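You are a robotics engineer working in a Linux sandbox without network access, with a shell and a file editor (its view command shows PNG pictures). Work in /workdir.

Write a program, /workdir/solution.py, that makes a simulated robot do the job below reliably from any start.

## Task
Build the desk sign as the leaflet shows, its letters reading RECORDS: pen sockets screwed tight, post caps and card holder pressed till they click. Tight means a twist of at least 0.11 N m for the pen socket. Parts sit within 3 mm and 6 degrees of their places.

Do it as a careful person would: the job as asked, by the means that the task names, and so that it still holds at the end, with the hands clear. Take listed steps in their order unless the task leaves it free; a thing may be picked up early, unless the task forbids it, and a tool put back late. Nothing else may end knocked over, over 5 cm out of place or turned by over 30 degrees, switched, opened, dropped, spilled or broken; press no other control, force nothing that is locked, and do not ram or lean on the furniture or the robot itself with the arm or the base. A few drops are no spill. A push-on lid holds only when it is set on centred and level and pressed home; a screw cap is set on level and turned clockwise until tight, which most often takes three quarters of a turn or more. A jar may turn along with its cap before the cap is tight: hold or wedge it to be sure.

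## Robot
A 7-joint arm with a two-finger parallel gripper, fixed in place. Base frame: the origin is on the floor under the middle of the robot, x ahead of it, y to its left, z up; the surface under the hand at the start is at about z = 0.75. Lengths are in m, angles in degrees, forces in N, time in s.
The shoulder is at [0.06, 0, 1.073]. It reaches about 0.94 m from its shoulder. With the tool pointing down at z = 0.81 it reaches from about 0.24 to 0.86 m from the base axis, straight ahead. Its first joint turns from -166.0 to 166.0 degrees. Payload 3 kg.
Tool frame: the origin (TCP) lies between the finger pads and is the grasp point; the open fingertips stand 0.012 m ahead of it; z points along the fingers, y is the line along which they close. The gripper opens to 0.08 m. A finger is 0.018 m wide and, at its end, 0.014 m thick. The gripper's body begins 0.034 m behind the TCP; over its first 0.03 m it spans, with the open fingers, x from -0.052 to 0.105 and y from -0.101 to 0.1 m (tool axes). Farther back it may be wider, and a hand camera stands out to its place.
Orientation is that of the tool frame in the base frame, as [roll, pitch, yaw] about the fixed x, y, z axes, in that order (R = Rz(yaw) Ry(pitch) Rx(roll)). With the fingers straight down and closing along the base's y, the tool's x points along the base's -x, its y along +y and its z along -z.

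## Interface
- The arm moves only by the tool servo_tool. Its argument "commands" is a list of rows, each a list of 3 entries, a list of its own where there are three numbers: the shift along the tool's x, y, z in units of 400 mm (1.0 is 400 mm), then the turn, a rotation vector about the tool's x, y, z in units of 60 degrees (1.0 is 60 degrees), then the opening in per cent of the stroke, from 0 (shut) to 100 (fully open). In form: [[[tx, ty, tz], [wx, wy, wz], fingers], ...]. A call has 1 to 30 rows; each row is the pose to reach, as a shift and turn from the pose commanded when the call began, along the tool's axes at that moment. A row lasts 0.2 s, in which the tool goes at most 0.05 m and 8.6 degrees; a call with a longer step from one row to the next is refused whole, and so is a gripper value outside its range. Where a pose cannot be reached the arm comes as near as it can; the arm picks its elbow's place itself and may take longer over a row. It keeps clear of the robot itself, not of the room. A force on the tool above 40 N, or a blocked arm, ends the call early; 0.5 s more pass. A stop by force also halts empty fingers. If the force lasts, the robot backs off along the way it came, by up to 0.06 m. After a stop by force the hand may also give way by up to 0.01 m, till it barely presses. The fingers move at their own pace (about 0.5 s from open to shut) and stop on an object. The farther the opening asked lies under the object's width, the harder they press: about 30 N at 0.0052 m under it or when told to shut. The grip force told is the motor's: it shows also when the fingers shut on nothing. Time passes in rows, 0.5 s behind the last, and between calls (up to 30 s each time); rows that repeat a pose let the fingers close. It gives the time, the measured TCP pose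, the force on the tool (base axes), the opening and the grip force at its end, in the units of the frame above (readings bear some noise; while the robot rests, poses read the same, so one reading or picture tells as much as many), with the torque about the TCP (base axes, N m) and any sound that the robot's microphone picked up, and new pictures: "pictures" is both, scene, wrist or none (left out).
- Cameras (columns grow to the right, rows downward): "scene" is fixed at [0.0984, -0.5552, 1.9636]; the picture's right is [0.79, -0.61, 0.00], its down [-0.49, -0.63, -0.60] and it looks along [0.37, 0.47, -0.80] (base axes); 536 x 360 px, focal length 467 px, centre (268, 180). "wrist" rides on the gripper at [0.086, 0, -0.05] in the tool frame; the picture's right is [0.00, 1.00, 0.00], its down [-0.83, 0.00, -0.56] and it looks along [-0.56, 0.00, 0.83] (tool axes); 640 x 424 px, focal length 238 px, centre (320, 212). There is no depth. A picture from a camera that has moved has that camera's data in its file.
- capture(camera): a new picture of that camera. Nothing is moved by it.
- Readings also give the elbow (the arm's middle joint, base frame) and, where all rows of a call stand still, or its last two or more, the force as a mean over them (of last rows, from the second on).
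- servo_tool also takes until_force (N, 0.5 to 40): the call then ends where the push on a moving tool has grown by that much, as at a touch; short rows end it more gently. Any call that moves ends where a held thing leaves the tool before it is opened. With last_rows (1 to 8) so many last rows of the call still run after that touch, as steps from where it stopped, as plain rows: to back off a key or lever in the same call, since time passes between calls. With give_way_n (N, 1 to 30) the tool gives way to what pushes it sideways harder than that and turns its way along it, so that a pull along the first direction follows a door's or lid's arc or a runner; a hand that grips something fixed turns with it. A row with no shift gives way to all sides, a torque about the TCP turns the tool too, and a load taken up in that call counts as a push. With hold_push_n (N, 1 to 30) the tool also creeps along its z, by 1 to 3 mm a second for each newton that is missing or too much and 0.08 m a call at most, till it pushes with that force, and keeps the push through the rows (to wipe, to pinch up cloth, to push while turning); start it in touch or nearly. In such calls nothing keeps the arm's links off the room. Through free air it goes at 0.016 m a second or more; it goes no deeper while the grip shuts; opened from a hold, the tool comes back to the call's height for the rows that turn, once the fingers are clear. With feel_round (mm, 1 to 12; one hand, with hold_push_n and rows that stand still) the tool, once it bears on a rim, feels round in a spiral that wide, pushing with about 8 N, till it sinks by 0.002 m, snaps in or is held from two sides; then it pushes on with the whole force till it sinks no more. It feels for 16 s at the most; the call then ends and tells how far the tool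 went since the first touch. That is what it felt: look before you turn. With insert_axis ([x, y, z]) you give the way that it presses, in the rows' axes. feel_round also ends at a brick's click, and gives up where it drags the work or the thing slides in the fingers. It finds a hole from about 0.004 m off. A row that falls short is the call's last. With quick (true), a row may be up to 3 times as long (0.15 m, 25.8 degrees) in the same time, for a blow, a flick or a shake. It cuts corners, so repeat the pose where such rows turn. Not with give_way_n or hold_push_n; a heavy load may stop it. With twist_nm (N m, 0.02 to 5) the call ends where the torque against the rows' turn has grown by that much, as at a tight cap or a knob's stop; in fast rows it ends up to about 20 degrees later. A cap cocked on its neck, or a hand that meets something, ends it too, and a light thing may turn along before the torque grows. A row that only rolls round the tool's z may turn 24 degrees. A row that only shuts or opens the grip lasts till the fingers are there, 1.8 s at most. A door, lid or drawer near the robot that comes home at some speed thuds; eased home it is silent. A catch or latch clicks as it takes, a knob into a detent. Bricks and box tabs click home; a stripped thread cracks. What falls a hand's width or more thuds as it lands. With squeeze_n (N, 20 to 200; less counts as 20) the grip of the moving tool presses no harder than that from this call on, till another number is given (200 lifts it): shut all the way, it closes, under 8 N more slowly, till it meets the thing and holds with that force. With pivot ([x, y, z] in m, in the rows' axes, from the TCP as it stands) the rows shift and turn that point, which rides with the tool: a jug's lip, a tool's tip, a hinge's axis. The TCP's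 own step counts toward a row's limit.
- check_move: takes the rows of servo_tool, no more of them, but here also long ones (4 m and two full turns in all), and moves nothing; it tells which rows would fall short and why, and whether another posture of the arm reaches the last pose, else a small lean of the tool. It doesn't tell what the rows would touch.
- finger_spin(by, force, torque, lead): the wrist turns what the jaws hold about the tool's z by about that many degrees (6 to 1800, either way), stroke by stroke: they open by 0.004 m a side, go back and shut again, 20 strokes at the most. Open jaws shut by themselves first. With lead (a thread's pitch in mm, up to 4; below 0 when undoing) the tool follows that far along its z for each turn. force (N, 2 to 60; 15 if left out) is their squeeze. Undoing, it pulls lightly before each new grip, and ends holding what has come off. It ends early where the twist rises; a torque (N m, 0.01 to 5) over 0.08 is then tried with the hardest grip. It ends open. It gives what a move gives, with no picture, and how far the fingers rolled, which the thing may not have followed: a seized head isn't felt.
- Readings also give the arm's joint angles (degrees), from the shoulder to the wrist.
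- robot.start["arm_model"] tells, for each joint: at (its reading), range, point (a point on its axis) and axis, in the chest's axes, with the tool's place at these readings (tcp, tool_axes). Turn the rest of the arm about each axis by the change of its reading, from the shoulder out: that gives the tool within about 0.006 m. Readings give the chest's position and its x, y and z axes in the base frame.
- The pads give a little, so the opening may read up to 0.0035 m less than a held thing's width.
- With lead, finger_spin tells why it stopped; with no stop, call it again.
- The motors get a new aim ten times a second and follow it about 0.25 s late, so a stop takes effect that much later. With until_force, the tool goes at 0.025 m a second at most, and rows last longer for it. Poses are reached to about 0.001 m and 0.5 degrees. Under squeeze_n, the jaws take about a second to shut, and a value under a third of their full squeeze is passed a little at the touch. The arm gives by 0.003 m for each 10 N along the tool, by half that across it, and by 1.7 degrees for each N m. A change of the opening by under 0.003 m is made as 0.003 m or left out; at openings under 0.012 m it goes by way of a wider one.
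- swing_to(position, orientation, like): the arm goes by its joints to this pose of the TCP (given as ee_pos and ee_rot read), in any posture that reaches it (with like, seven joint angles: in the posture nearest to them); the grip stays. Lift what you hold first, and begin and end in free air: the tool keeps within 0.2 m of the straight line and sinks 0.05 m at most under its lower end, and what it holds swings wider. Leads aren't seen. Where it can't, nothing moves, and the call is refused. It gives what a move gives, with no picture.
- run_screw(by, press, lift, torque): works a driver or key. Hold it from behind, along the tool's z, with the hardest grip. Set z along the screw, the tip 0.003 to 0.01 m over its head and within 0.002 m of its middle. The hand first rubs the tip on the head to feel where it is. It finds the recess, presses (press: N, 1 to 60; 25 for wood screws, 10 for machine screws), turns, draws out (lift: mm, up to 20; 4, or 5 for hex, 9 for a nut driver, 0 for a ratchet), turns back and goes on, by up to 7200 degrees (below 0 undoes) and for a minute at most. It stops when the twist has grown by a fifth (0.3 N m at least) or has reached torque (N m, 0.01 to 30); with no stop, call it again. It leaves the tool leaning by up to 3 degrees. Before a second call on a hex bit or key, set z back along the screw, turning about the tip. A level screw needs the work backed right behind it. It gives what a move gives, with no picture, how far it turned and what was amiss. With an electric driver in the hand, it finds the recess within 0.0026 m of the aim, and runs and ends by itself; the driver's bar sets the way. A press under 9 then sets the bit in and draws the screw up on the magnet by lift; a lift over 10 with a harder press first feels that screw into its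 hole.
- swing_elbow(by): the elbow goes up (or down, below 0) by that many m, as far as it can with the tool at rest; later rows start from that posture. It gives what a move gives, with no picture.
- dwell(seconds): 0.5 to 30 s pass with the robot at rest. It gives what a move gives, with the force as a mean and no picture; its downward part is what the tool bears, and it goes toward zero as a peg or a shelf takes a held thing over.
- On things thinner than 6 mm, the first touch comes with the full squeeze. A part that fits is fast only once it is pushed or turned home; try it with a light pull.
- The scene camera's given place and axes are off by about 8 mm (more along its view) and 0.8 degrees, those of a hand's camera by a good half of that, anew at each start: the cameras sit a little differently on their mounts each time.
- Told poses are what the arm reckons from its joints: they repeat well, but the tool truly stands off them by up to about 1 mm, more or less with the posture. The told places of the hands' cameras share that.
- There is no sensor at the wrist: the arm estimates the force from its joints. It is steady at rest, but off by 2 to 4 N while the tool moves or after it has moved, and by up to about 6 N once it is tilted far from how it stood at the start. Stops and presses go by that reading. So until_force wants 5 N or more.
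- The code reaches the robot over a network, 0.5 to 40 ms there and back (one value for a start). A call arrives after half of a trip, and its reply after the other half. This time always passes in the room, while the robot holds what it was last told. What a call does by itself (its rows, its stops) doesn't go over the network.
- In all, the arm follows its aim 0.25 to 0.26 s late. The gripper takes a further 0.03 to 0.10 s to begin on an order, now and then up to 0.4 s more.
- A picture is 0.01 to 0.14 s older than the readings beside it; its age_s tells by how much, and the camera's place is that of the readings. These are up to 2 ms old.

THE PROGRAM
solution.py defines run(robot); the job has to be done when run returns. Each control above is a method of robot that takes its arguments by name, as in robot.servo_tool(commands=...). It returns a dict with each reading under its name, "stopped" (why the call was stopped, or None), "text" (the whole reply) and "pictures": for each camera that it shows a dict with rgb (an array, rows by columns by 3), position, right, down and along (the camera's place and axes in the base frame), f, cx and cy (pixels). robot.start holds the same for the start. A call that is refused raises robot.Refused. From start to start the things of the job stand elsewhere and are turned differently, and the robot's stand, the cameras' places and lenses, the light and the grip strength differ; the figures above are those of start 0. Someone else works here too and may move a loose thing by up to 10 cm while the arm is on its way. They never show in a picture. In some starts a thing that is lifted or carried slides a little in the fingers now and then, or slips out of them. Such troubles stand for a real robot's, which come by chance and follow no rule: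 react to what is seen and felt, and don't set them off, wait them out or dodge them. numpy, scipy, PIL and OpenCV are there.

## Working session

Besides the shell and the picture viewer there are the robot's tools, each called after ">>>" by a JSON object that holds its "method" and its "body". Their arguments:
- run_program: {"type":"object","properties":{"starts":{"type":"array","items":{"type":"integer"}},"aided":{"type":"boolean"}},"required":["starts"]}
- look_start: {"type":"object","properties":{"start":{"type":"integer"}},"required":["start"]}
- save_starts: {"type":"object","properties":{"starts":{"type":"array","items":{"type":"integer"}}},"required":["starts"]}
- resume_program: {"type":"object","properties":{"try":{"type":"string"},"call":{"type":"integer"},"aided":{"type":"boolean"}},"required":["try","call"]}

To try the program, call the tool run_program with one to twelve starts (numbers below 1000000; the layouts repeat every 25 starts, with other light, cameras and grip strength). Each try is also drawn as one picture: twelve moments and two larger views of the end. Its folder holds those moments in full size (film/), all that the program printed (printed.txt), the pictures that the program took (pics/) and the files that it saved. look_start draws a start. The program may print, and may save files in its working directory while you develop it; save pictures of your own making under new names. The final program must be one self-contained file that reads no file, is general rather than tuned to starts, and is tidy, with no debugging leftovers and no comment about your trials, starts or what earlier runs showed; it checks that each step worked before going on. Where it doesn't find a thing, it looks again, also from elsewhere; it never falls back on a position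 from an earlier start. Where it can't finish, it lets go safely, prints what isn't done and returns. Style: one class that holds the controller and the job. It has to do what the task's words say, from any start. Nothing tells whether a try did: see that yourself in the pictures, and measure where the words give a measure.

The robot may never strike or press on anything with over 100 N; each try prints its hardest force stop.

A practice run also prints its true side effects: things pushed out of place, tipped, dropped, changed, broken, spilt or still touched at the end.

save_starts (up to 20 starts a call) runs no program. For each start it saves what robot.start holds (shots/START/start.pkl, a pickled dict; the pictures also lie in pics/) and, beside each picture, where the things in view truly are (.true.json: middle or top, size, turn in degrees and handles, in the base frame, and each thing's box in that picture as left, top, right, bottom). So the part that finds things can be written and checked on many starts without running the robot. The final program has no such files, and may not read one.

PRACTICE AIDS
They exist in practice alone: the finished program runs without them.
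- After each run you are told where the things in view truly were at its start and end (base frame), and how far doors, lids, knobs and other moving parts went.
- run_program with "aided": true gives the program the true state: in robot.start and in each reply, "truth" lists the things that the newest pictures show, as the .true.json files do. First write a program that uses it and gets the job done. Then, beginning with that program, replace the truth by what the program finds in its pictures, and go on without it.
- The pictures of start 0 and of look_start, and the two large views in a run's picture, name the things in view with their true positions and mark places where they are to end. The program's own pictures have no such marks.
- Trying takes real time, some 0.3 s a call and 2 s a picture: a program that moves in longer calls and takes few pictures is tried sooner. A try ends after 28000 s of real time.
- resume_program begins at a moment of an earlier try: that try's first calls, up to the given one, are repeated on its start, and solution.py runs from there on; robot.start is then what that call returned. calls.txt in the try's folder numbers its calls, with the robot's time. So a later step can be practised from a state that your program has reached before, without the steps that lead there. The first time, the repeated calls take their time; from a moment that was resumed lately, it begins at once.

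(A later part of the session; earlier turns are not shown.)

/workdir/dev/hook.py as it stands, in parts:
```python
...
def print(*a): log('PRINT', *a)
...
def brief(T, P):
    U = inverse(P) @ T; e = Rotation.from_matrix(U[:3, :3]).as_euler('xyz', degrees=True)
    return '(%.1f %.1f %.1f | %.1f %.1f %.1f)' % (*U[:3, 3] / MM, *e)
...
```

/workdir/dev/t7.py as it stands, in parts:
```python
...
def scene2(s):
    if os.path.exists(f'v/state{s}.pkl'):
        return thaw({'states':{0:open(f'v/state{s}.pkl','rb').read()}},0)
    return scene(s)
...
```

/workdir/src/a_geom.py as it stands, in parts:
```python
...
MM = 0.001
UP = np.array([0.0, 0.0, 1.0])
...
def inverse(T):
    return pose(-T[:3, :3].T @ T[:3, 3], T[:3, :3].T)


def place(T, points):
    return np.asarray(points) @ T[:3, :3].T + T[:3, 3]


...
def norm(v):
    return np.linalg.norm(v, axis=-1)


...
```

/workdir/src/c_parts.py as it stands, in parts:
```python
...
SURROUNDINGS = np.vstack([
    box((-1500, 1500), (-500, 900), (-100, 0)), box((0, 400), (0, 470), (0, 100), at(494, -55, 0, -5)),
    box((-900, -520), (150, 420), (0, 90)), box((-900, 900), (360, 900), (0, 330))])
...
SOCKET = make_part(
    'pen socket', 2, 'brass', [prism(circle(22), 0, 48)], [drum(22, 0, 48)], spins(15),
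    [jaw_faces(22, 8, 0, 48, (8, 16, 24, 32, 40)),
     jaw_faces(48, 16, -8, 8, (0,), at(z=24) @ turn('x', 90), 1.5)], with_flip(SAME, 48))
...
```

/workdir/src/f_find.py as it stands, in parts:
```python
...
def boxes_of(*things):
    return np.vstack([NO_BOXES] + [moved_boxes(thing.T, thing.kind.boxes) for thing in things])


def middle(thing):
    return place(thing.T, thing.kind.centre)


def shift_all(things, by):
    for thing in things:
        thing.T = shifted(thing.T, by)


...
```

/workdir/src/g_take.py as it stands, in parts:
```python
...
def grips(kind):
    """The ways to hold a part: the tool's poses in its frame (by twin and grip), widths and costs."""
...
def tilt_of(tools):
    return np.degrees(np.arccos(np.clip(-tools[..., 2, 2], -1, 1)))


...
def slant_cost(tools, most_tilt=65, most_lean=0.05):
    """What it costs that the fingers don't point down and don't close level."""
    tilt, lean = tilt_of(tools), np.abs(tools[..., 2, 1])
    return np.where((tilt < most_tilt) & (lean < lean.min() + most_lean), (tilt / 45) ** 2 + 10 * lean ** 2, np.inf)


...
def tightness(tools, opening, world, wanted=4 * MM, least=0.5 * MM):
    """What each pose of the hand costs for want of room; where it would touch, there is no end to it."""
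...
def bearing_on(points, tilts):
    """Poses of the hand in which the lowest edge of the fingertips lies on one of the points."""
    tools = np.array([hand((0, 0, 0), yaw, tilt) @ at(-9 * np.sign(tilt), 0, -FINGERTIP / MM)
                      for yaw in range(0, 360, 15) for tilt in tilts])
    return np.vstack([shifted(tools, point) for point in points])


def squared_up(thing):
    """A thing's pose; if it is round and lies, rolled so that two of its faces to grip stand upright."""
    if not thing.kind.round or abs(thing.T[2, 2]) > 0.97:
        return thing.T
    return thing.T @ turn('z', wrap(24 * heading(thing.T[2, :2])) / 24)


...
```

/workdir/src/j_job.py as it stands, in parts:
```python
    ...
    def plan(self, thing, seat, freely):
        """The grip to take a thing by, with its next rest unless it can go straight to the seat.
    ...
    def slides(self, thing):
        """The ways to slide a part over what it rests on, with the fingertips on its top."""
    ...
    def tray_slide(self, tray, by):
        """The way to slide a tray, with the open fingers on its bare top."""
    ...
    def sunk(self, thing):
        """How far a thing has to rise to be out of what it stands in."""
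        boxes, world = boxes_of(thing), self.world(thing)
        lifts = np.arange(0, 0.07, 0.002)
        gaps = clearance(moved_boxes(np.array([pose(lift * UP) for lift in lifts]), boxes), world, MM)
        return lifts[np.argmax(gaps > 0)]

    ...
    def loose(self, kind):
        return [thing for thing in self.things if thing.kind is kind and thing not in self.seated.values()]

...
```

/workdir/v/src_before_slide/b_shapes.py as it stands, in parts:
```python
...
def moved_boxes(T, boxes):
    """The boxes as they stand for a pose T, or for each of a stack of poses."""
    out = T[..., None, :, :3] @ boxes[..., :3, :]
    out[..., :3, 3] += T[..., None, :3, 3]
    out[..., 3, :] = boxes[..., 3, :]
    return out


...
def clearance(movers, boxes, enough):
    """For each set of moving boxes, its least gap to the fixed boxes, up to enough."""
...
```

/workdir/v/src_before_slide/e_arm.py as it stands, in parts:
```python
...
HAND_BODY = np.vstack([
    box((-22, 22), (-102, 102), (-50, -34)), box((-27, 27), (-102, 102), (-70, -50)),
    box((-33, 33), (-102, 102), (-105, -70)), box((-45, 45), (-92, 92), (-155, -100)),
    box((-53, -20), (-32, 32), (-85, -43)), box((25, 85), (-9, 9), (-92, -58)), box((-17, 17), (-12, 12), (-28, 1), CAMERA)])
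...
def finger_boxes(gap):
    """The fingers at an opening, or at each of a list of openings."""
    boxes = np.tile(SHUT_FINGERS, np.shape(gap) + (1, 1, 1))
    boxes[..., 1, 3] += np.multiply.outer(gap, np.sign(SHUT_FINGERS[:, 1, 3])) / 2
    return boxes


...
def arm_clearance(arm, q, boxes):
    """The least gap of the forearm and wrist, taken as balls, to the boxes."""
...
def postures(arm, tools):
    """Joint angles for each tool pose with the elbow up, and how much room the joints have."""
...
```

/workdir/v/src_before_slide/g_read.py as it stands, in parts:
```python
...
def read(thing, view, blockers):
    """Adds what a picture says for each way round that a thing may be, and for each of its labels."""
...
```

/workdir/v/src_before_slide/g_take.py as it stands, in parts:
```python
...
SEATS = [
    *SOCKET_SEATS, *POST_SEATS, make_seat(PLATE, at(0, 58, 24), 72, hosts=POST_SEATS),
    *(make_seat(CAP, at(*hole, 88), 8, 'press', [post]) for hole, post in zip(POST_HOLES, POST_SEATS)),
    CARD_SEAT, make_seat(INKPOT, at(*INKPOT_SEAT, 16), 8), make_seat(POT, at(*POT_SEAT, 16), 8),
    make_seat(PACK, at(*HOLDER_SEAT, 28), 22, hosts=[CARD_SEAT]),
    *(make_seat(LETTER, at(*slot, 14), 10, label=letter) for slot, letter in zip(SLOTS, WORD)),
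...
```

```bash
cd /workdir && cat > dev/t10.py <<'E'
_n4=__name__; __name__='y'
exec(open('dev/t7.py').read()); __name__=_n4
for s in map(int,sys.argv[1:]):
    B=scene2(s); P=B.site; B.missing=lambda k:0; se=SEATS[0]
    m=B.tray_slide(B.trays[1],-0.12*P[:3,1]); print(s,'tray',m.cost,[o.kind.name for o in m.in_the_way])
    shift_all(m.things,m.by)
    for t in B.loose(SOCKET):
        where='%4.0f %4.0f %3.0f'%tuple(place(inverse(P),middle(t))/MM)
        print('  ',where,'plain %.1f free %.1f'%(B.plan(t,se,False).cost,B.plan(t,se,True).cost),'sunk',B.sunk(t),[(tuple(np.round(x.by@P[:3,:3]/MM)[:2].astype(int).tolist()),round(float(x.cost),1)) for x in B.slides(t)])
        boxes,world,centre=boxes_of(t),B.world(t),middle(t); poses=bearing_on([centre+11*MM*UP],range(-60,61,5))
        ti=tightness(poses,0.,world,6*MM,2*MM); q,sp=postures(B.arm,poses); ac=arm_clearance(B.arm,q,world); ed=np.abs(poses[:,:3,1]@t.T[:3,2])
        ok=np.isfinite(ti)&(sp>4)&(ac>.008); print('      free',np.isfinite(ti).sum(),'reach',(np.isfinite(ti)&(sp>4)).sum(),'arm',ok.sum(),sorted({(int(tilt_of(p).round()),round(float(e),2)) for p,e in zip(poses[ok],ed[ok])})[:14])
E
python dev/t10.py 11 15 18 19
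```

```text
11 tray 6.359810790548041 []
    279 -105  24 plain 10.5 free 10.5 sunk 0.0 [((6, 19), 5.4), ((12, 38), 6.1), ((-6, -19), 5.4), ((-12, -38), 5.8), ((-19, -57), 6.2), ((-25, -76), 6.6), ((-31, -95), 7.2)]
      free 244 reach 165 arm 165 [(0, 0.05), (0, 0.21), (0, 0.31), (0, 0.45), (0, 0.54), (0, 0.67), (0, 0.74), (0, 0.84), (0, 0.89), (0, 0.95), (0, 0.98), (0, 1.0), (5, 0.05), (5, 0.21)]
    432  -52  24 plain inf free inf sunk 0.0 []
      free 4 reach 0 arm 0 []
15 tray 6.009807541829385 []
    322  204  10 plain inf free 25.0 sunk 0.002 []
      free 385 reach 0 arm 0 []
    223  197  11 plain inf free inf sunk 0.002 []
      free 51 reach 3 arm 3 [(35, 0.98), (40, 0.9), (40, 0.98)]
18 tray 6.5783474763359235 []
    420  179  11 plain inf free 21.3 sunk 0.0 []
      free 169 reach 9 arm 2 [(40, 0.88)]
    220 -106  23 plain 10.3 free 10.3 sunk 0.0 [((-1, 20), 5.4), ((-2, 40), 5.8), ((1, -20), 5.4), ((2, -40), 5.8), ((3, -60), 6.2), ((5, -80), 6.6), ((6, -100), 7.0)]
      free 319 reach 196 arm 196 [(0, 0.06), (0, 0.2), (0, 0.32), (0, 0.45), (0, 0.55), (0, 0.66), (0, 0.75), (0, 0.83), (0, 0.89), (0, 0.95), (0, 0.98), (0, 1.0), (5, 0.06), (5, 0.2)]
19 tray 12.000004768452024 ['inkpot']
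    352  -63  24 plain inf free 22.0 sunk 0.0 [((-19, 7), inf), ((19, -7), 7.6), ((38, -13), 8.6), ((57, -20), 9.4), ((75, -27), 9.8)]
      free 17 reach 12 arm 12 [(20, 0.83), (25, 0.83), (30, 0.83), (35, 0.33), (35, 0.83), (40, 0.83), (45, 0.65), (50, 0.65), (50, 0.83), (55, 0.65), (60, 0.65)]
    233  190  11 plain inf free 23.0 sunk 0.002 [((20, 4), inf)]
      free 91 reach 16 arm 14 [(20, 0.95), (25, 0.95), (30, 0.98), (30, 1.0), (35, 0.95), (35, 0.98), (35, 1.0), (40, 0.95), (40, 1.0), (45, 0.84), (45, 0.95), (50, 0.84), (55, 0.84)]
```

```bash
cd /workdir && cat > dev/t11.py <<'E'
_n4=__name__; __name__='y'
exec(open('dev/t7.py').read()); __name__=_n4
B=scene2(11); P=B.site; B.missing=lambda k:0; se=SEATS[0]
m=B.tray_slide(B.trays[1],-0.12*P[:3,1]); shift_all(m.things,m.by)
t=max(B.loose(SOCKET),key=lambda t:-middle(t)[1]); t.T=squared_up(t); o=grips(SOCKET); tools=(t.T@o.T).reshape(-1,4,4); w=np.tile(o.width,len(o.T))
ok=(w>.04)&np.isfinite(slant_cost(tools,65,.4))&(np.abs(tools[:,2,1])<.1); tools=tools[ok]
sur=moved_boxes(B.site,SURROUNDINGS); G={'desk':sur[:1],'keep':sur[1:],'tray':boxes_of(*B.trays)}; G.update({x.kind.name:boxes_of(x) for x in B.things if x is not t and norm(middle(x)-middle(t))<.2})
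q,sp=postures(B.arm,tools); seen=set()
for T,s_,qq in zip(tools,sp,q):
    key=brief(T,P)
    if key in seen or T[:3,2]@P[:3,1]<.2: continue
    seen.add(key); r={}
    for n,g in G.items():
        for a,bx in (('f',finger_boxes(.054)),('b',HAND_BODY)):
            c=clearance(moved_boxes(T[None],bx),g,.02)[0]/MM
            if c<2: r[a+':'+n]=round(c)
        c=arm_clearance(B.arm,qq[None],g)[0]/MM
        if c<8: r['a:'+n]=round(c)
    if len(seen)<40 and T[2,3]>.777: print(key,round(s_),r)
E
python dev/t11.py
```

```text
(431.6 -52.8 28.3 | -180.0 -15.0 91.4) -24 {'b:keep': -21, 'f:tray': 1, 'b:red pen': -6}
(431.6 -52.8 28.3 | 180.0 15.0 -88.6) 11 {'b:keep': -21, 'f:tray': 1, 'b:red pen': -12}
(431.6 -53.8 27.9 | -180.0 -30.0 91.4) -37 {'b:keep': -9, 'f:tray': 0, 'b:red pen': -6}
(431.6 -53.8 27.9 | 180.0 30.0 -88.6) -2 {'b:keep': -9, 'f:tray': 0}
(431.7 -54.6 27.3 | -180.0 -45.0 91.4) -47 {'f:tray': -1, 'b:red pen': -9}
(431.7 -54.6 27.3 | 180.0 45.0 -88.6) -12 {'b:desk': -10, 'f:tray': -1, 'b:tray': -20}
(431.7 -55.2 26.5 | -180.0 -60.0 91.4) -55 {'f:tray': -1, 'b:tray': -11}
(431.7 -55.2 26.5 | 180.0 60.0 -88.6) -14 {'b:desk': -37, 'f:tray': -1, 'b:tray': -31}
(431.7 -53.8 32.2 | -180.0 -15.0 91.4) -24 {'b:keep': -19, 'b:red pen': -6}
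(431.7 -53.8 32.2 | 180.0 15.0 -88.6) 12 {'b:keep': -19, 'b:red pen': -12}
(431.7 -55.8 31.4 | -180.0 -30.0 91.4) -38 {'b:keep': -7, 'b:red pen': -6}
(431.7 -55.8 31.4 | 180.0 30.0 -88.6) -2 {'b:keep': -7}
(431.7 -57.4 30.1 | -180.0 -45.0 91.4) -48 {'f:tray': 2, 'b:red pen': -6}
(431.7 -57.4 30.1 | 180.0 45.0 -88.6) -12 {'b:desk': -7, 'f:tray': 2, 'b:tray': -20}
(431.8 -58.7 28.5 | -180.0 -60.0 91.4) -55 {'f:tray': 1, 'b:tray': -9}
(431.8 -58.7 28.5 | 180.0 60.0 -88.6) -14 {'b:desk': -35, 'f:tray': 1, 'b:tray': -29}
(431.7 -54.9 36.1 | -180.0 -15.0 91.4) -24 {'b:keep': -18, 'b:red pen': -6}
(431.7 -54.9 36.1 | 180.0 15.0 -88.6) 12 {'b:keep': -18, 'b:red pen': -11}
(431.8 -60.3 33.0 | -180.0 -45.0 91.4) -48 {'b:red pen': -3}
(431.8 -60.3 33.0 | 180.0 45.0 -88.6) -11 {'b:desk': -4, 'b:tray': -17}
(431.7 -57.8 34.9 | -180.0 -30.0 91.4) -38 {'b:keep': -5, 'b:red pen': -6}
(431.7 -57.8 34.9 | 180.0 30.0 -88.6) -2 {'b:keep': -5}
(431.8 -62.2 30.5 | -180.0 -60.0 91.4) -55 {'b:tray': -7}
(431.8 -62.2 30.5 | 180.0 60.0 -88.6) -14 {'b:desk': -33, 'b:tray': -27}
```

```bash
cd /workdir; ls; ls dev src; wc -l src/*.py; ls runs | tail -20
```

```text
dev
pics
runs
shots
solution.py
src
start0
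v
dev:
ba.py
base.py
build.py
c1.py
cache_things.py
coarse.py
col.py
col2.py
crop.py
d2.py
d3.py
d4.py
d5.py
d6.py
d7.py
d8.py
d9.py
data.py
dims.py
ed.py
faces.py
fake.py
handview.py
hook.py
iktest.py
lg.sh
meas.py
mont.py
o2.py
o3.py
off.py
orth.py
rv.py
savestate.py
stats.py
survey_job.py
t1.py
t10.py
t11.py
t12.py
t13.py
t14.py
t15.py
t16.py
t17.py
t18.py
t2.py
t3.py
t4.py
t5.py
t6.py
t7.py
t8.py
t9.py
tri.py
x1.py
x2.py
x20.py
x21.py
x3.py

src:
a_geom.py
b_shapes.py
c_parts.py
d_vision.py
e_arm.py
f_find.py
g_read.py
g_take.py
h_motion.py
i_look.py
j_job.py
    93 src/a_geom.py
   151 src/b_shapes.py
   119 src/c_parts.py
   208 src/d_vision.py
   121 src/e_arm.py
   149 src/f_find.py
   122 src/g_read.py
   157 src/g_take.py
   216 src/h_motion.py
   206 src/i_look.py
   514 src/j_job.py
  2056 total
007_start22
007_start23
007_start24
008_start3
009_start3
010_start3
011_start3
012_start3
013_start14
014_start14
015_start1
015_start7
016_start1
017_start1
018_start1
018_start12
018_start4
019_start12
020_start12
021_start12
```

```bash
cd /workdir; cat src/j_job.py
```

```text
    # ------------------------------------------------------------ planning

    def cheapest(self, thing, tools, openings, costs, may_clear):
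        """The best of some poses for taking a thing: its number, its cost and the things in its way."""
        near = [other for other in self.things if may_clear and other is not thing and other not in self.seated.values()
                and norm(middle(other) - middle(thing)) < 0.3]
        world, bother = self.world(thing, *near), np.array([np.inf] + [other.kind.bother for other in near])[:, None]
        best, order = Record(cost=np.inf, number=0), np.argsort(costs)
        for some in np.split(order, range(1000, len(order), 1000)):
            if costs[some[0]] >= best.cost:
                break
            strains = self.strains(tools[some], openings[some], world, [boxes_of(other) for other in near])
            total = costs[some] + np.minimum(strains, bother).sum(0)
            k = total.argmin()
            if total[k] < best.cost:
                best = Record(cost=total[k], number=some[k], T=inverse(thing.T) @ tools[some[k]], opening=openings[some[k]],
                              in_the_way=list(itertools.compress(near, strains[1:, k] > bother[1:, 0])))
        return best

    def plan(self, thing, seat, freely):
        """The grip to take a thing by, with its next rest unless it can go straight to the seat.

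        Freely, the grip may also be askew, or need other parts to be cleared away first.
        """
        kind, options = thing.kind, grips(thing.kind)
        seating = 6 * slant_cost(options.T, seat.most_tilt if seat else 95)
        if seat:
            some, openings = np.isfinite(seating), np.broadcast_to(options.width + PLAY, seating.shape)
            seating[some] += self.strain(self.plinth.T @ seat.T @ options.T[some], openings[some], self.world(thing))
        to_go, then, stops = ways_home(kind, seating.min(0), bool(seat))
        thing.T = squared_up(thing)
        tools = thing.T @ options.T
        costs = slant_cost(tools, 65, 0.4) + to_go
        best = self.cheapest(thing, tools.reshape(-1, 4, 4), np.tile(options.width + PLAY, len(tools)), costs.ravel(), freely)
        best.then, best.rough = then[best.number % len(then)], False
        stop = max(stops, key=lambda stop: stop.side[2, :3] @ thing.T[2, :3] - 1e-3 * stop.cost)
        if freely and best.cost > stop.cost + ASKEW + 1 and self.sunk(thing) < 5 * MM:
            tools, openings, askew = rough_grips(thing)
            rough = self.cheapest(thing, tools, openings, askew + stop.cost + ASKEW, True)
            if rough.cost < best.cost:
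                best, rough.then, rough.rough = rough, stop, True
        best.least = costs.min()
        return best

    def slides(self, thing):
        """The ways to slide a part over what it rests on, with the fingertips on its top."""
        boxes, world, centre = boxes_of(thing), self.world(thing), middle(thing)
        size, axis = np.ptp(corners(boxes), axis=0), thing.T[:3, 2]
        if self.sunk(thing) > 3 * MM or size[2] > 60 * MM:
            return
        opening = max(np.sort(thing.kind.size)[1] - 26 * MM, 0) * (thing.kind is not PLATE)
        poses = bearing_on([centre + size[2] / 2 * UP], range(-45, 46, 5) if size[2] < 30 * MM else [0])
        ways = (thing.T @ SIDES[np.abs(thing.T[2, :3] @ SIDES[:, :3, 2].T).argmax()] @ spins(30))[:, :3, 0]
        if thing.kind.round and abs(axis[2]) < 0.5:
            poses, ways = poses[np.abs(poses[:, :3, 1] @ axis) < 0.85], np.array([axis, -axis])
        first = self.strain(poses, opening, world, 6 * MM, 2 * MM)
        for way in unit(ways * [1, 1, 0]):
            tools, worst = poses[np.isfinite(first)], first[np.isfinite(first)]
            for by in np.arange(0.02, 0.11, 0.02)[:, None] * way:
                if (not len(tools) or clearance(moved_boxes(pose(by + 3 * MM * UP)[None], boxes), world, 0)[0] < -1.5 * MM
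                        or np.ptp(self.level(centre + np.outer([0, 1], by + 0.015 * way))) > 2 * MM):
                    break
                worst = np.maximum(worst, self.strain(shifted(tools, by), opening, world, 6 * MM, 2 * MM))
                costs = SLIDE + worst + (tilt_of(tools) / 45) ** 2 + norm(by) / 0.05
                yield Record(cost=costs.min(), things=[thing], by=by, tool=tools[costs.argmin()], opening=opening, in_the_way=[])
                tools, worst = tools[np.isfinite(worst)], worst[np.isfinite(worst)]

    def tray_slide(self, tray, by):
        """The way to slide a tray, with the open fingers on its bare top."""
        things = [tray] + self.load(tray)
        tools = bearing_on(place(tray.T, grid(80, 20, [TRAY_TOP])), [0])
        costs = SLIDE + 1 + norm((tools - tray.T)[:, :2, 3]) / 0.1
        for shift, world in ((0 * by, self.world()), (by, self.world(*things))):
            costs += self.strain(shifted(tools, shift + 8 * MM * UP), WIDE, world, 7 * MM, 4 * MM)
        swept = moved_boxes(np.array([pose(share * by) for share in (0.5, 1)]), boxes_of(tray)[:1])
        in_the_way = [other for other in self.things + [self.plinth]
                      if other not in things and clearance(swept, boxes_of(other), 5 * MM).min() < 5 * MM]
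        return Record(cost=costs.min() + sum(getattr(other.kind, 'bother', np.inf) for other in in_the_way), things=things,
                      by=by, tool=tools[costs.argmin()], opening=WIDE, in_the_way=in_the_way)

    def next_move(self, thing, seat, freely):
        """The best way to get at a thing: a grip, or a slide of it or of its tray to where there is room."""
        best = self.plan(thing, seat, freely)
        least = best.least
        if best.cost < least + SLIDE + 0.5:
            return best
        moves = list(self.slides(thing))
        moves += [self.tray_slide(tray, -0.12 * self.site[:3, 1]) for tray in self.trays
                  if freely and tray not in self.drawn and norm(middle(tray) - middle(thing)) < 0.3]
        for move in sorted(moves, key=lambda move: move.cost):
            if move.cost + least < best.cost:
                poses = [other.T for other in move.things]
                shift_all(move.things, move.by)
                move.cost += (self.plan if move.things[0] is thing else self.next_move)(thing, seat, False).cost
                for other, T in zip(move.things, poses):
                    other.T = T
                best = min(best, move, key=lambda move: move.cost)
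        return best

    # ------------------------------------------------------------ taking and putting down

    def set_fingers(self, opening, **options):
        self.opening = min(opening, WIDE)
        self.send([self.tool] * 2, **options)

    def aim(self, thing, grip):
        """The hand's pose for a grip, its fingers level where they nearly are."""
        T = thing.T @ grip.T
        return spun(T, T[:3, 3], unit(np.cross(T[:3, 1], UP)), np.degrees(T[2, 1])) if abs(T[2, 1]) < 0.05 else T

    def take(self, thing, grip, label=None):
        kind, world = thing.kind, self.world(thing)
        tool = self.aim(thing, grip)
        spare = clearance(moved_boxes(tool[None], finger_boxes(grip.opening)), world[1:], 6 * MM)[0]
        self.opening = min(grip.opening + 2 * max(spare - 2 * MM, 0), WIDE)
        away = way_out(tool)
        above = corners(boxes_of(thing))[:, 2].max() - tool[2, 3] + 28 * MM
        self.travel(shifted(tool, above * away))
        self.make_sure_of(thing, self.snap())
        if label and turn_right_way(thing, label)[1]:
            raise Trouble(f'the {kind.name} is the other way round')
        tool = self.aim(thing, grip)
        if not np.isfinite(tightness(tool[None], grip.opening, world, least=-1.5 * MM)[0]):
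            raise Trouble(f'the {kind.name} has moved')
        self.settle(shifted(tool, (above - 10 * MM) * away), 1 * MM, 1)
        if self.creep(tool, 9, 4 * MM) and norm((tool - self.tool)[:3, 3]) > 3 * MM:
            self.rise(above)
            self.forget(thing)
            raise Trouble(f'the fingers met something at the {kind.name}')
        self.refit(thing, self.snap(), 4)
        self.settle(self.aim(thing, grip), 1.2 * MM, 1)
        self.set_fingers(0, squeeze_n=kind.squeeze)
        thing.width = min(face.width for face in kind.faces) if grip.rough else grip.opening - PLAY
        if not thing.width - 4.5 * MM < self.gap < grip.opening - PLAY + 2 * MM:
            self.forget(thing)
            raise Trouble(f'the fingers did not close on the {kind.name}')
        thing.in_hand, self.held = self.between_fingers(inverse(self.tool) @ thing.T, kind), thing
        self.rise(self.sunk(thing) + 12 * MM, 8 * MM)

    def between_fingers(self, seen, kind):
        """A part's pose in the hand once the pads have squared and centred it."""
        faces = [face for face in kind.faces if abs(face.width - 1.5 * MM - self.gap) < 3.5 * MM]
        if not faces:
            return seen
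        frames = seen @ np.vstack([kind.twins @ face.frame for face in faces])
        frame = frames[np.abs(frames[:, 1, 1]).argmax()]
        T = nudged(seen, np.r_[0, 0, 0, np.cross(frame[:3, 1], [0, np.sign(frame[1, 1]), 0])], place(seen, kind.centre))
        return shifted(T, [0, -place(T, kind.centre)[1], 0])

    def sunk(self, thing):
        """How far a thing has to rise to be out of what it stands in."""
        boxes, world = boxes_of(thing), self.world(thing)
        lifts = np.arange(0, 0.07, 0.002)
        gaps = clearance(moved_boxes(np.array([pose(lift * UP) for lift in lifts]), boxes), world, MM)
        return lifts[np.argmax(gaps > 0)]

    def check_hold(self, view):
        """Fits the held thing's pose in the hand to a picture; it may have slid or turned."""
        thing, axes = self.held, self.tool[:3, :3]
        kind, blockers = thing.kind, self.blockers(thing)
        T, thing.score = sighted(kind, thing.T, view, blockers, (1, 0.3, 1.5), (0.5, 1.5, 0.5), axes)
        if thing.score < 0.8:
            shifts = grid(12, 0.75)[:, [0, 2, 1]] @ axes.T
            turns = [spun(thing.T, self.tool[:3, 3], axes[:, 1], angle) for angle in range(-24, 25, 4)]
            start = best_start(kind, turns, [view], blockers, shifts, 120)[0]
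            other, match = sighted(kind, start, view, blockers, (5, 0.3, 5), (0.5, 10, 0.5), axes)
            if match > 1.2 * thing.score + 0.05 + norm(turn_between(T, other)) / 80:
                T, thing.score = other, match
        thing.T, thing.in_hand = T, inverse(self.tool) @ T
        read(thing, view, blockers)

    def let_go(self):
        self.ease_off()
        thing, self.held = self.held, None
        thing.T = self.tool @ thing.in_hand
        self.set_fingers(self.gap + PLAY + 1.5 * MM)
        self.rise(max(corners(boxes_of(thing))[:, 2].max() - self.tool[2, 3], 0) + 30 * MM, 10 * MM)

    def slide(self, move):
        """Bears on a part or a tray with the fingertips and draws it along."""
        thing, tool, self.opening = move.things[0], move.tool, move.opening
        is_tray, before = thing in self.trays, middle(thing)
        self.travel(shifted(tool, 20 * MM * UP), 1 * MM)
        if not is_tray:
            self.make_sure_of(thing, self.snap())
            tool = shifted(tool, middle(thing) - before)
            self.settle(shifted(tool, 8 * MM * UP), 1 * MM, 1)
        if self.creep(shifted(tool, -6 * MM * UP), 5, 1 * MM):
            push = dict(hold_push_n=22 if is_tray else 7, insert_axis=(-self.tool[2, :3]).tolist())
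            self.send([self.tool] * 6, **push)
            self.send(waypoints(self.tool, shifted(self.tool, move.by), stride=5 * MM), **push)
            shift_all(move.things, move.by)
        self.rise(0.05)
        if is_tray:
            self.drawn.setdefault(thing, before)
            self.follow_up(thing, [self.look_near(thing.T, (0, 0, 0), (0, -40, 260))])
        else:
            self.make_sure_of(thing, self.snap(), 20)

    def free_spots(self, reach):
        """Points of the bare desk in front, up to reach (mm) aside: first those with room that are handy."""
        spots = place(self.site, np.array([(x, y, 0) for x in range(-reach, reach + 1, 40) for y in (-180, -220, -260)]) * MM)
        room = np.minimum(point_gaps(spots, self.world()[1:]).min(1), 0.09)
        cramped = np.maximum(0.56 - norm(spots[:, :2]), 0)
        return spots[np.argsort(cramped - room + 0.02 * norm(spots - self.tool[:3, 3]) + (room < 0.05))]

    def resting_place(self, rest, reach):
        """Where on the free desk to lay the held thing, turned so that the next grip can be had."""
        thing, world, opening = self.held, self.world(), self.gap + PLAY
        sides = rest.side @ thing.kind.twins
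        side = sides[awkwardness(sides @ inverse(thing.in_hand)).argmin()]
        best = (np.inf, None)
        for spot in self.free_spots(reach)[:24:2]:
            stands = pose(spot) @ spins(15)
            tools = stands @ side @ inverse(thing.in_hand)
            cost = self.strain(tools, opening, world, 4 * MM, -2 * MM)
            cost += np.array([norm(turn_between(self.tool, T)) for T in tools]) / 180
            cost += np.minimum(self.strain(stands @ rest.side @ rest.grip, opening, world), 20)
            best = min(best, (cost.min(), stands[cost.argmin()] @ side), key=lambda pair: pair[0])
            if best[0] < 6:
                break
        if best[1] is None:
            raise Trouble(f'the {thing.kind.name} cannot be put down so')
        return best[1]

    def put_aside(self, rest, reach=480):
        """Puts the held thing down on the free desk."""
        thing = self.held
        for _ in range(3):
            goal = self.resting_place(rest, reach)
            self.travel(shifted(goal, 20 * MM * UP) @ inverse(thing.in_hand))
            self.check_hold(self.snap())
            if norm(turn_between(thing.T, goal)) < 6:
                break
        self.settle(shifted(goal, 6 * MM * UP) @ inverse(thing.in_hand), 0.5 * MM, 1)
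        self.creep(shifted(goal, -12 * MM * UP) @ inverse(thing.in_hand), 6, 0.7 * MM)
        level = shifted(goal, (middle(thing) - place(goal, thing.kind.centre)) * [1, 1, 0])
        self.let_go()
        thing.T = level
        self.make_sure_of(thing, self.snap())

    # ------------------------------------------------------------ seating

    def seat_seen(self, seat, view):
        """The seat's pose as a picture from close by shows it."""
        T, hosts = self.plinth.T @ seat.T, [self.seated[host] for host in seat.hosts]
        if hosts:
            for host in hosts:
                self.refit(host, view, 4)
            off = [(host.T - self.plinth.T @ place_of.T)[:3, 3] for host, place_of in zip(hosts, seat.hosts)]
            return shifted(T, np.clip(np.mean(off, 0), -MM, MM) * [1, 1, 0])
        near = norm(PLINTH.edges[:, :3] - seat.T[:3, 3]) < 0.06
        rims = make_shape([PLINTH.edges[near]], [PLINTH.boxes])
        blockers = boxes_of(*self.things)
        blockers[:, 3, :3] += 1.5 * MM
        return fit(rims, self.plinth.T, [view], blockers, (1, 1, 0.01, 0.01, 0.01, 0.01), (3, 2, 2))[0] @ seat.T

    def bring_over(self, seat):
        """Holds the thing just over its seat; gives the thing's pose when it is in."""
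        thing, checked = self.held, False
        tools = self.plinth.T @ seat.T @ thing.kind.twins @ inverse(thing.in_hand)
        cost = self.strain(tools, self.gap + PLAY, self.world(), 4 * MM, -1 * MM)
        cost += np.array([norm(turn_between(self.tool, T)) for T in tools]) / 240
        cost += norm(((tools @ CAMERA) - self.plinth.T)[:, :2, 3]) / 0.1
        cost[1:] += 4 * (thing.kind in (PLATE, PACK))       # these keep their fronts to the front
        if not np.isfinite(cost.min()):
            raise Trouble(f'the {thing.kind.name} cannot be seated as it is held')
        twin = thing.kind.twins[cost.argmin()]
        goal = self.plinth.T @ seat.T @ twin
        over = (seat.depth + 14 * MM) * UP
        for _ in range(4):
            self.travel(shifted(goal, over) @ inverse(thing.in_hand), 1 * MM)
            view = self.snap()
            self.check_hold(view)
            if self.follow_up(self.plinth, [view], False) < 0.3 and not checked:
                self.check_plinth()
                goal, checked = self.plinth.T @ seat.T @ twin, True
                continue
            goal = self.seat_seen(seat, view) @ twin
            if norm((shifted(goal, over) - thing.T)[:3, 3]) < 3 * MM and norm(turn_between(thing.T, goal)) < 3:
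                return goal
        raise Trouble(f'the {thing.kind.name} does not come over its seat')

    def insert(self, seat, proud=0.0):
        """Sets the held thing into its seat, but for so many mm; gives the hand's pose when it is home."""
        thing = self.held
        for feel in (2.5, 4, 5):
            goal = self.bring_over(seat)
            tool = goal @ inverse(thing.in_hand)
            self.settle(shifted(tool, (seat.depth + 4 * MM) * UP), 0.4 * MM, 2)
            self.creep(shifted(tool, -2 * MM * UP))
            if (self.tool - tool)[2, 3] > (proud + 1.5) * MM:
                self.send([self.tool] * 3, hold_push_n=10, feel_round=feel, insert_axis=(-self.tool[2, :3]).tolist())
                self.creep(shifted(self.tool, ((tool - self.tool)[2, 3] - 2 * MM) * UP))
            if (self.tool - tool)[2, 3] < (proud + 2) * MM:
                return tool
            self.rise((tool - self.tool)[2, 3] + seat.depth + 14 * MM, 8 * MM)
        raise Trouble(f'the {thing.kind.name} does not go in')

    def press(self, seat):
        """Sets the held thing on its seat and presses it till it clicks."""
        thing, self.clicked = self.held, False
        self.insert(seat, 3)
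        self.send([self.tool] * 12, hold_push_n=30)
        if not self.clicked:
            self.let_go()
            top = shifted(self.tool, place(self.plinth.T @ seat.T, thing.kind.size * UP) + FINGERTIP * UP - self.tool[:3, 3])
            self.set_fingers(0)
            self.travel(hand(top[:3, 3] + 10 * MM * UP, yaw_and_lean(top)[0]), 1 * MM)
            self.creep(shifted(self.tool, -14 * MM * UP))
            self.send([self.tool] * 12, hold_push_n=30)
            if not self.clicked:
                self.creep(shifted(self.tool, -4 * MM * UP), 12, 0.5 * MM)
            self.rise(0.04)
        if not self.clicked:
            raise Trouble(f'the {thing.kind.name} did not click')
        self.fastened.add(seat)

    def screw(self, seat):
        """Sets the held thing on its stud and turns it till it is tight."""
        thing, tool = self.held, self.insert(seat, 4.5)
        self.settle(shifted(tool, (self.tool - tool)[2, 3] * UP), 0.7 * MM, 1)
        self.held, thing.T, rolled = None, self.plinth.T @ seat.T, 0
        for _ in range(3):
            self.note(self.robot.finger_spin(by=1080, force=15, torque=0.16, lead=1.25))
            rolled += self.reply.get('fingers rolled', 0)
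            if self.reply['stopped']:
                break
        self.opening = self.gap
        self.rise(0.05, 10 * MM)
        self.check_plinth()
        if rolled < 1000 or rolled > 3000:
            self.forget(thing)
            raise Trouble(f'the {thing.kind.name} did not take the thread')
        self.fastened.add(seat)

    def misfit(self, thing, seat):
        """How far a part is from its seat, as a share of what the leaflet allows."""
        goal = self.plinth.T @ seat.T
        angle = min(norm(turn_between(thing.T, T)) for T in goal @ thing.kind.twins)
        if thing.kind.round:
            angle = np.degrees(np.arccos(min(thing.T[2, 2], 1)))
        return max(norm(middle(thing) - place(goal, thing.kind.centre)) / (3 * MM), angle / 6)

    def sits(self, thing, seat, view):
        """Whether a picture shows the part in its seat."""
        self.follow_up(self.plinth, [view], False)
        thing.T = self.plinth.T @ seat.T
        seen = self.refit(thing, view, 6) and self.misfit(thing, seat) < 2
        if not (seen and thing.kind.wobble > 1):
            thing.T = self.plinth.T @ seat.T
        return seen

    def seat_held(self, seat):
        """Brings the held thing home, lets it go and sees that it sits."""
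        thing = self.held
        self.tried += [seat] * (seat not in self.tried)
        getattr(self, seat.how)(seat)
        self.seated[seat] = thing
        if self.held:
            self.let_go()
        if seat in self.fastened:
            thing.T = self.plinth.T @ seat.T
        elif not (self.sits(thing, seat, self.snap())
                  or any(self.sits(thing, seat, view) for view in self.look_round(middle(thing), 80, 240, 3))):
            self.forget(thing)
            raise Trouble(f'the {thing.kind.name} does not seem to sit')

    def handle(self, thing, seat):
        """Brings a thing one step nearer to its seat or, with no seat, out of the way."""
        kind, move = thing.kind, self.next_move(thing, seat, bool(seat))
        if not np.isfinite(move.cost):
            self.forget(thing)
            raise Trouble(f'there is no room to take the {kind.name}')
        if move.in_the_way:
            self.handle(move.in_the_way[0], None)
        elif hasattr(move, 'by'):
            self.slide(move)
        else:
            self.take(thing, move, seat.label if seat and len(kind.ways) > 1 and (kind.tells or kind.prints) else None)
            if move.then:
                self.put_aside(move.then, 480 if seat else 120)
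            else:
                self.seat_held(seat)

    def work_on(self, seat):
        if self.held and self.held.kind is seat.kind:
            self.seat_held(seat)
            return
        thing = self.choose(seat)
        if seat.how == 'insert' and self.misfit(thing, seat) < 0.8 + thing.kind.wobble / 3:
            self.seated[seat] = thing
        else:
            self.handle(thing, seat)

    def loose(self, kind):
        return [thing for thing in self.things if thing.kind is kind and thing not in self.seated.values()]

    def choose(self, seat):
        """A loose part for the seat, known well enough to be taken."""
        kind = seat.kind
        if kind is LETTER or not self.loose(kind) or self.last in self.lost[-1:]:
            self.seek(kind)
        loose = self.loose(kind)
        if not loose:
            raise Trouble(f'no {kind.name} is to be seen')
        if kind is LETTER:
            self.last = self.choose_letter(loose, seat)
            return self.last
        if self.last not in loose:
            self.last = min(loose, key=lambda thing: self.plan(thing, seat, False).cost if len(loose) > 1 else 0)
        thing = self.last
        if len(kind.ways) > 1 and (kind.tells or kind.prints):
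            self.inspect(thing, lambda: turn_right_way(thing)[0] > 0.3)
            turn_right_way(thing)
        return thing

    def choose_letter(self, loose, seat):
        """The block that reads as the seat's letter, with all the open seats in mind."""
        seats = [seat] + [other for other in SEATS if other.kind is LETTER and other not in (seat, *self.seated)]
        for _ in range(len(loose)):
            worth = np.array([[thing.evidence[:, LETTER.labels.index(other.label)].max() for other in seats] for thing in loose])
            worth[:, 0] = np.where(worth[:, 0] > 1, 1.05, 1) * worth[:, 0]
            rows, columns = linear_sum_assignment(-worth)
            thing = loose[rows[columns.argmin()]]
            if self.last in loose and LETTER.labels[self.last.evidence.max(0).argmax()] == seat.label:
                thing = self.last

            def sure():
                best = thing.evidence.max(0)
                return (turn_right_way(thing, seat.label)[0] > 0.6
                        and best[LETTER.labels.index(seat.label)] > max(np.sort(best)[-2] + 0.6, 1.0))
            self.inspect(thing, sure)
            if sure():
                return thing
        raise Trouble(f'no letter reads {seat.label}')

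    def recover(self):
        """Gets the hand clear after some trouble, and empty if what it holds can be put down."""
        thing = self.held
        if not thing:
            self.set_fingers(self.gap + 6 * MM)
            self.rise(0.04)
            return
        self.rise(self.sunk(thing) + 10 * MM, 8 * MM)
        stops = ways_home(thing.kind, np.zeros(len(grips(thing.kind).cost)), False)[2]
        self.put_aside(min(stops, key=lambda rest: awkwardness(rest.side @ thing.kind.twins @ inverse(thing.in_hand)).min()))

    def attempt(self, step, *details):
        """Does a step, and recovers if it goes wrong."""
        for action in (lambda: step(*details), self.recover):
            try:
                return action()
            except (Trouble, self.robot.Refused) as trouble:
                print(trouble)

    def look_over(self):
        """Looks the sign over from the front; what isn't seen in its seat is no longer taken for home."""
        views = self.tour([((0.6 * x, 0), (x, -130)) for x in (120, 0, -120)], 250)
        self.follow_up(self.plinth, views)
        self.review(views)

    def open_seats(self):
        return [seat for seat in SEATS if seat not in self.seated]

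    def build(self):
        """Works through the leaflet till each part is seen to be home, or a seat has had its tries."""
        tries = dict.fromkeys(SEATS, 15)
        for _ in range(3):
            while self.open_seats():
                seat = self.open_seats()[0]
                if tries[seat] <= 0:
                    return
                self.attempt(self.work_on, seat)
                tries[seat] -= 1 if self.loose(seat.kind) else 3
            self.attempt(self.look_over)
            if not self.open_seats():
                return

    def push_back(self, tray):
        """Slides a tray back to where it stood."""
        by = self.drawn[tray] - middle(tray)
        if norm(by) > 15 * MM:
            move = self.tray_slide(tray, by * min(0.14 / norm(by), 1))
            if not np.isfinite(move.cost) or move.in_the_way:
                raise Trouble('a tray cannot be pushed back')
            self.slide(move)

    def leave(self):
        """Sets down what the hand still holds, and takes the hand clear of the desk."""
        if self.held:
            self.travel(shifted(self.tool, self.free_spots(480)[0] + 0.15 * UP - self.tool[:3, 3]))
            self.creep(shifted(self.tool, -0.16 * UP), stride=4 * MM)
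            self.let_go()
        self.travel(self.site @ hand((0, -0.2, 0.25), 90))

    def run(self):
        try:
            self.find_plinth()
            self.survey()
        except (Trouble, self.robot.Refused) as trouble:
            print(trouble)
        else:
            self.build()
            for tray in 2 * list(self.drawn) * (not self.held):
                self.attempt(self.push_back, tray)
            self.attempt(self.leave)
        undone = [f'{seat.kind.name} {seat.label}'.strip() for seat in self.open_seats()]
        print('not done: ' + ', '.join(undone) if undone else 'the sign is built')


def run(robot):
    SignBuilder(robot).run()
```

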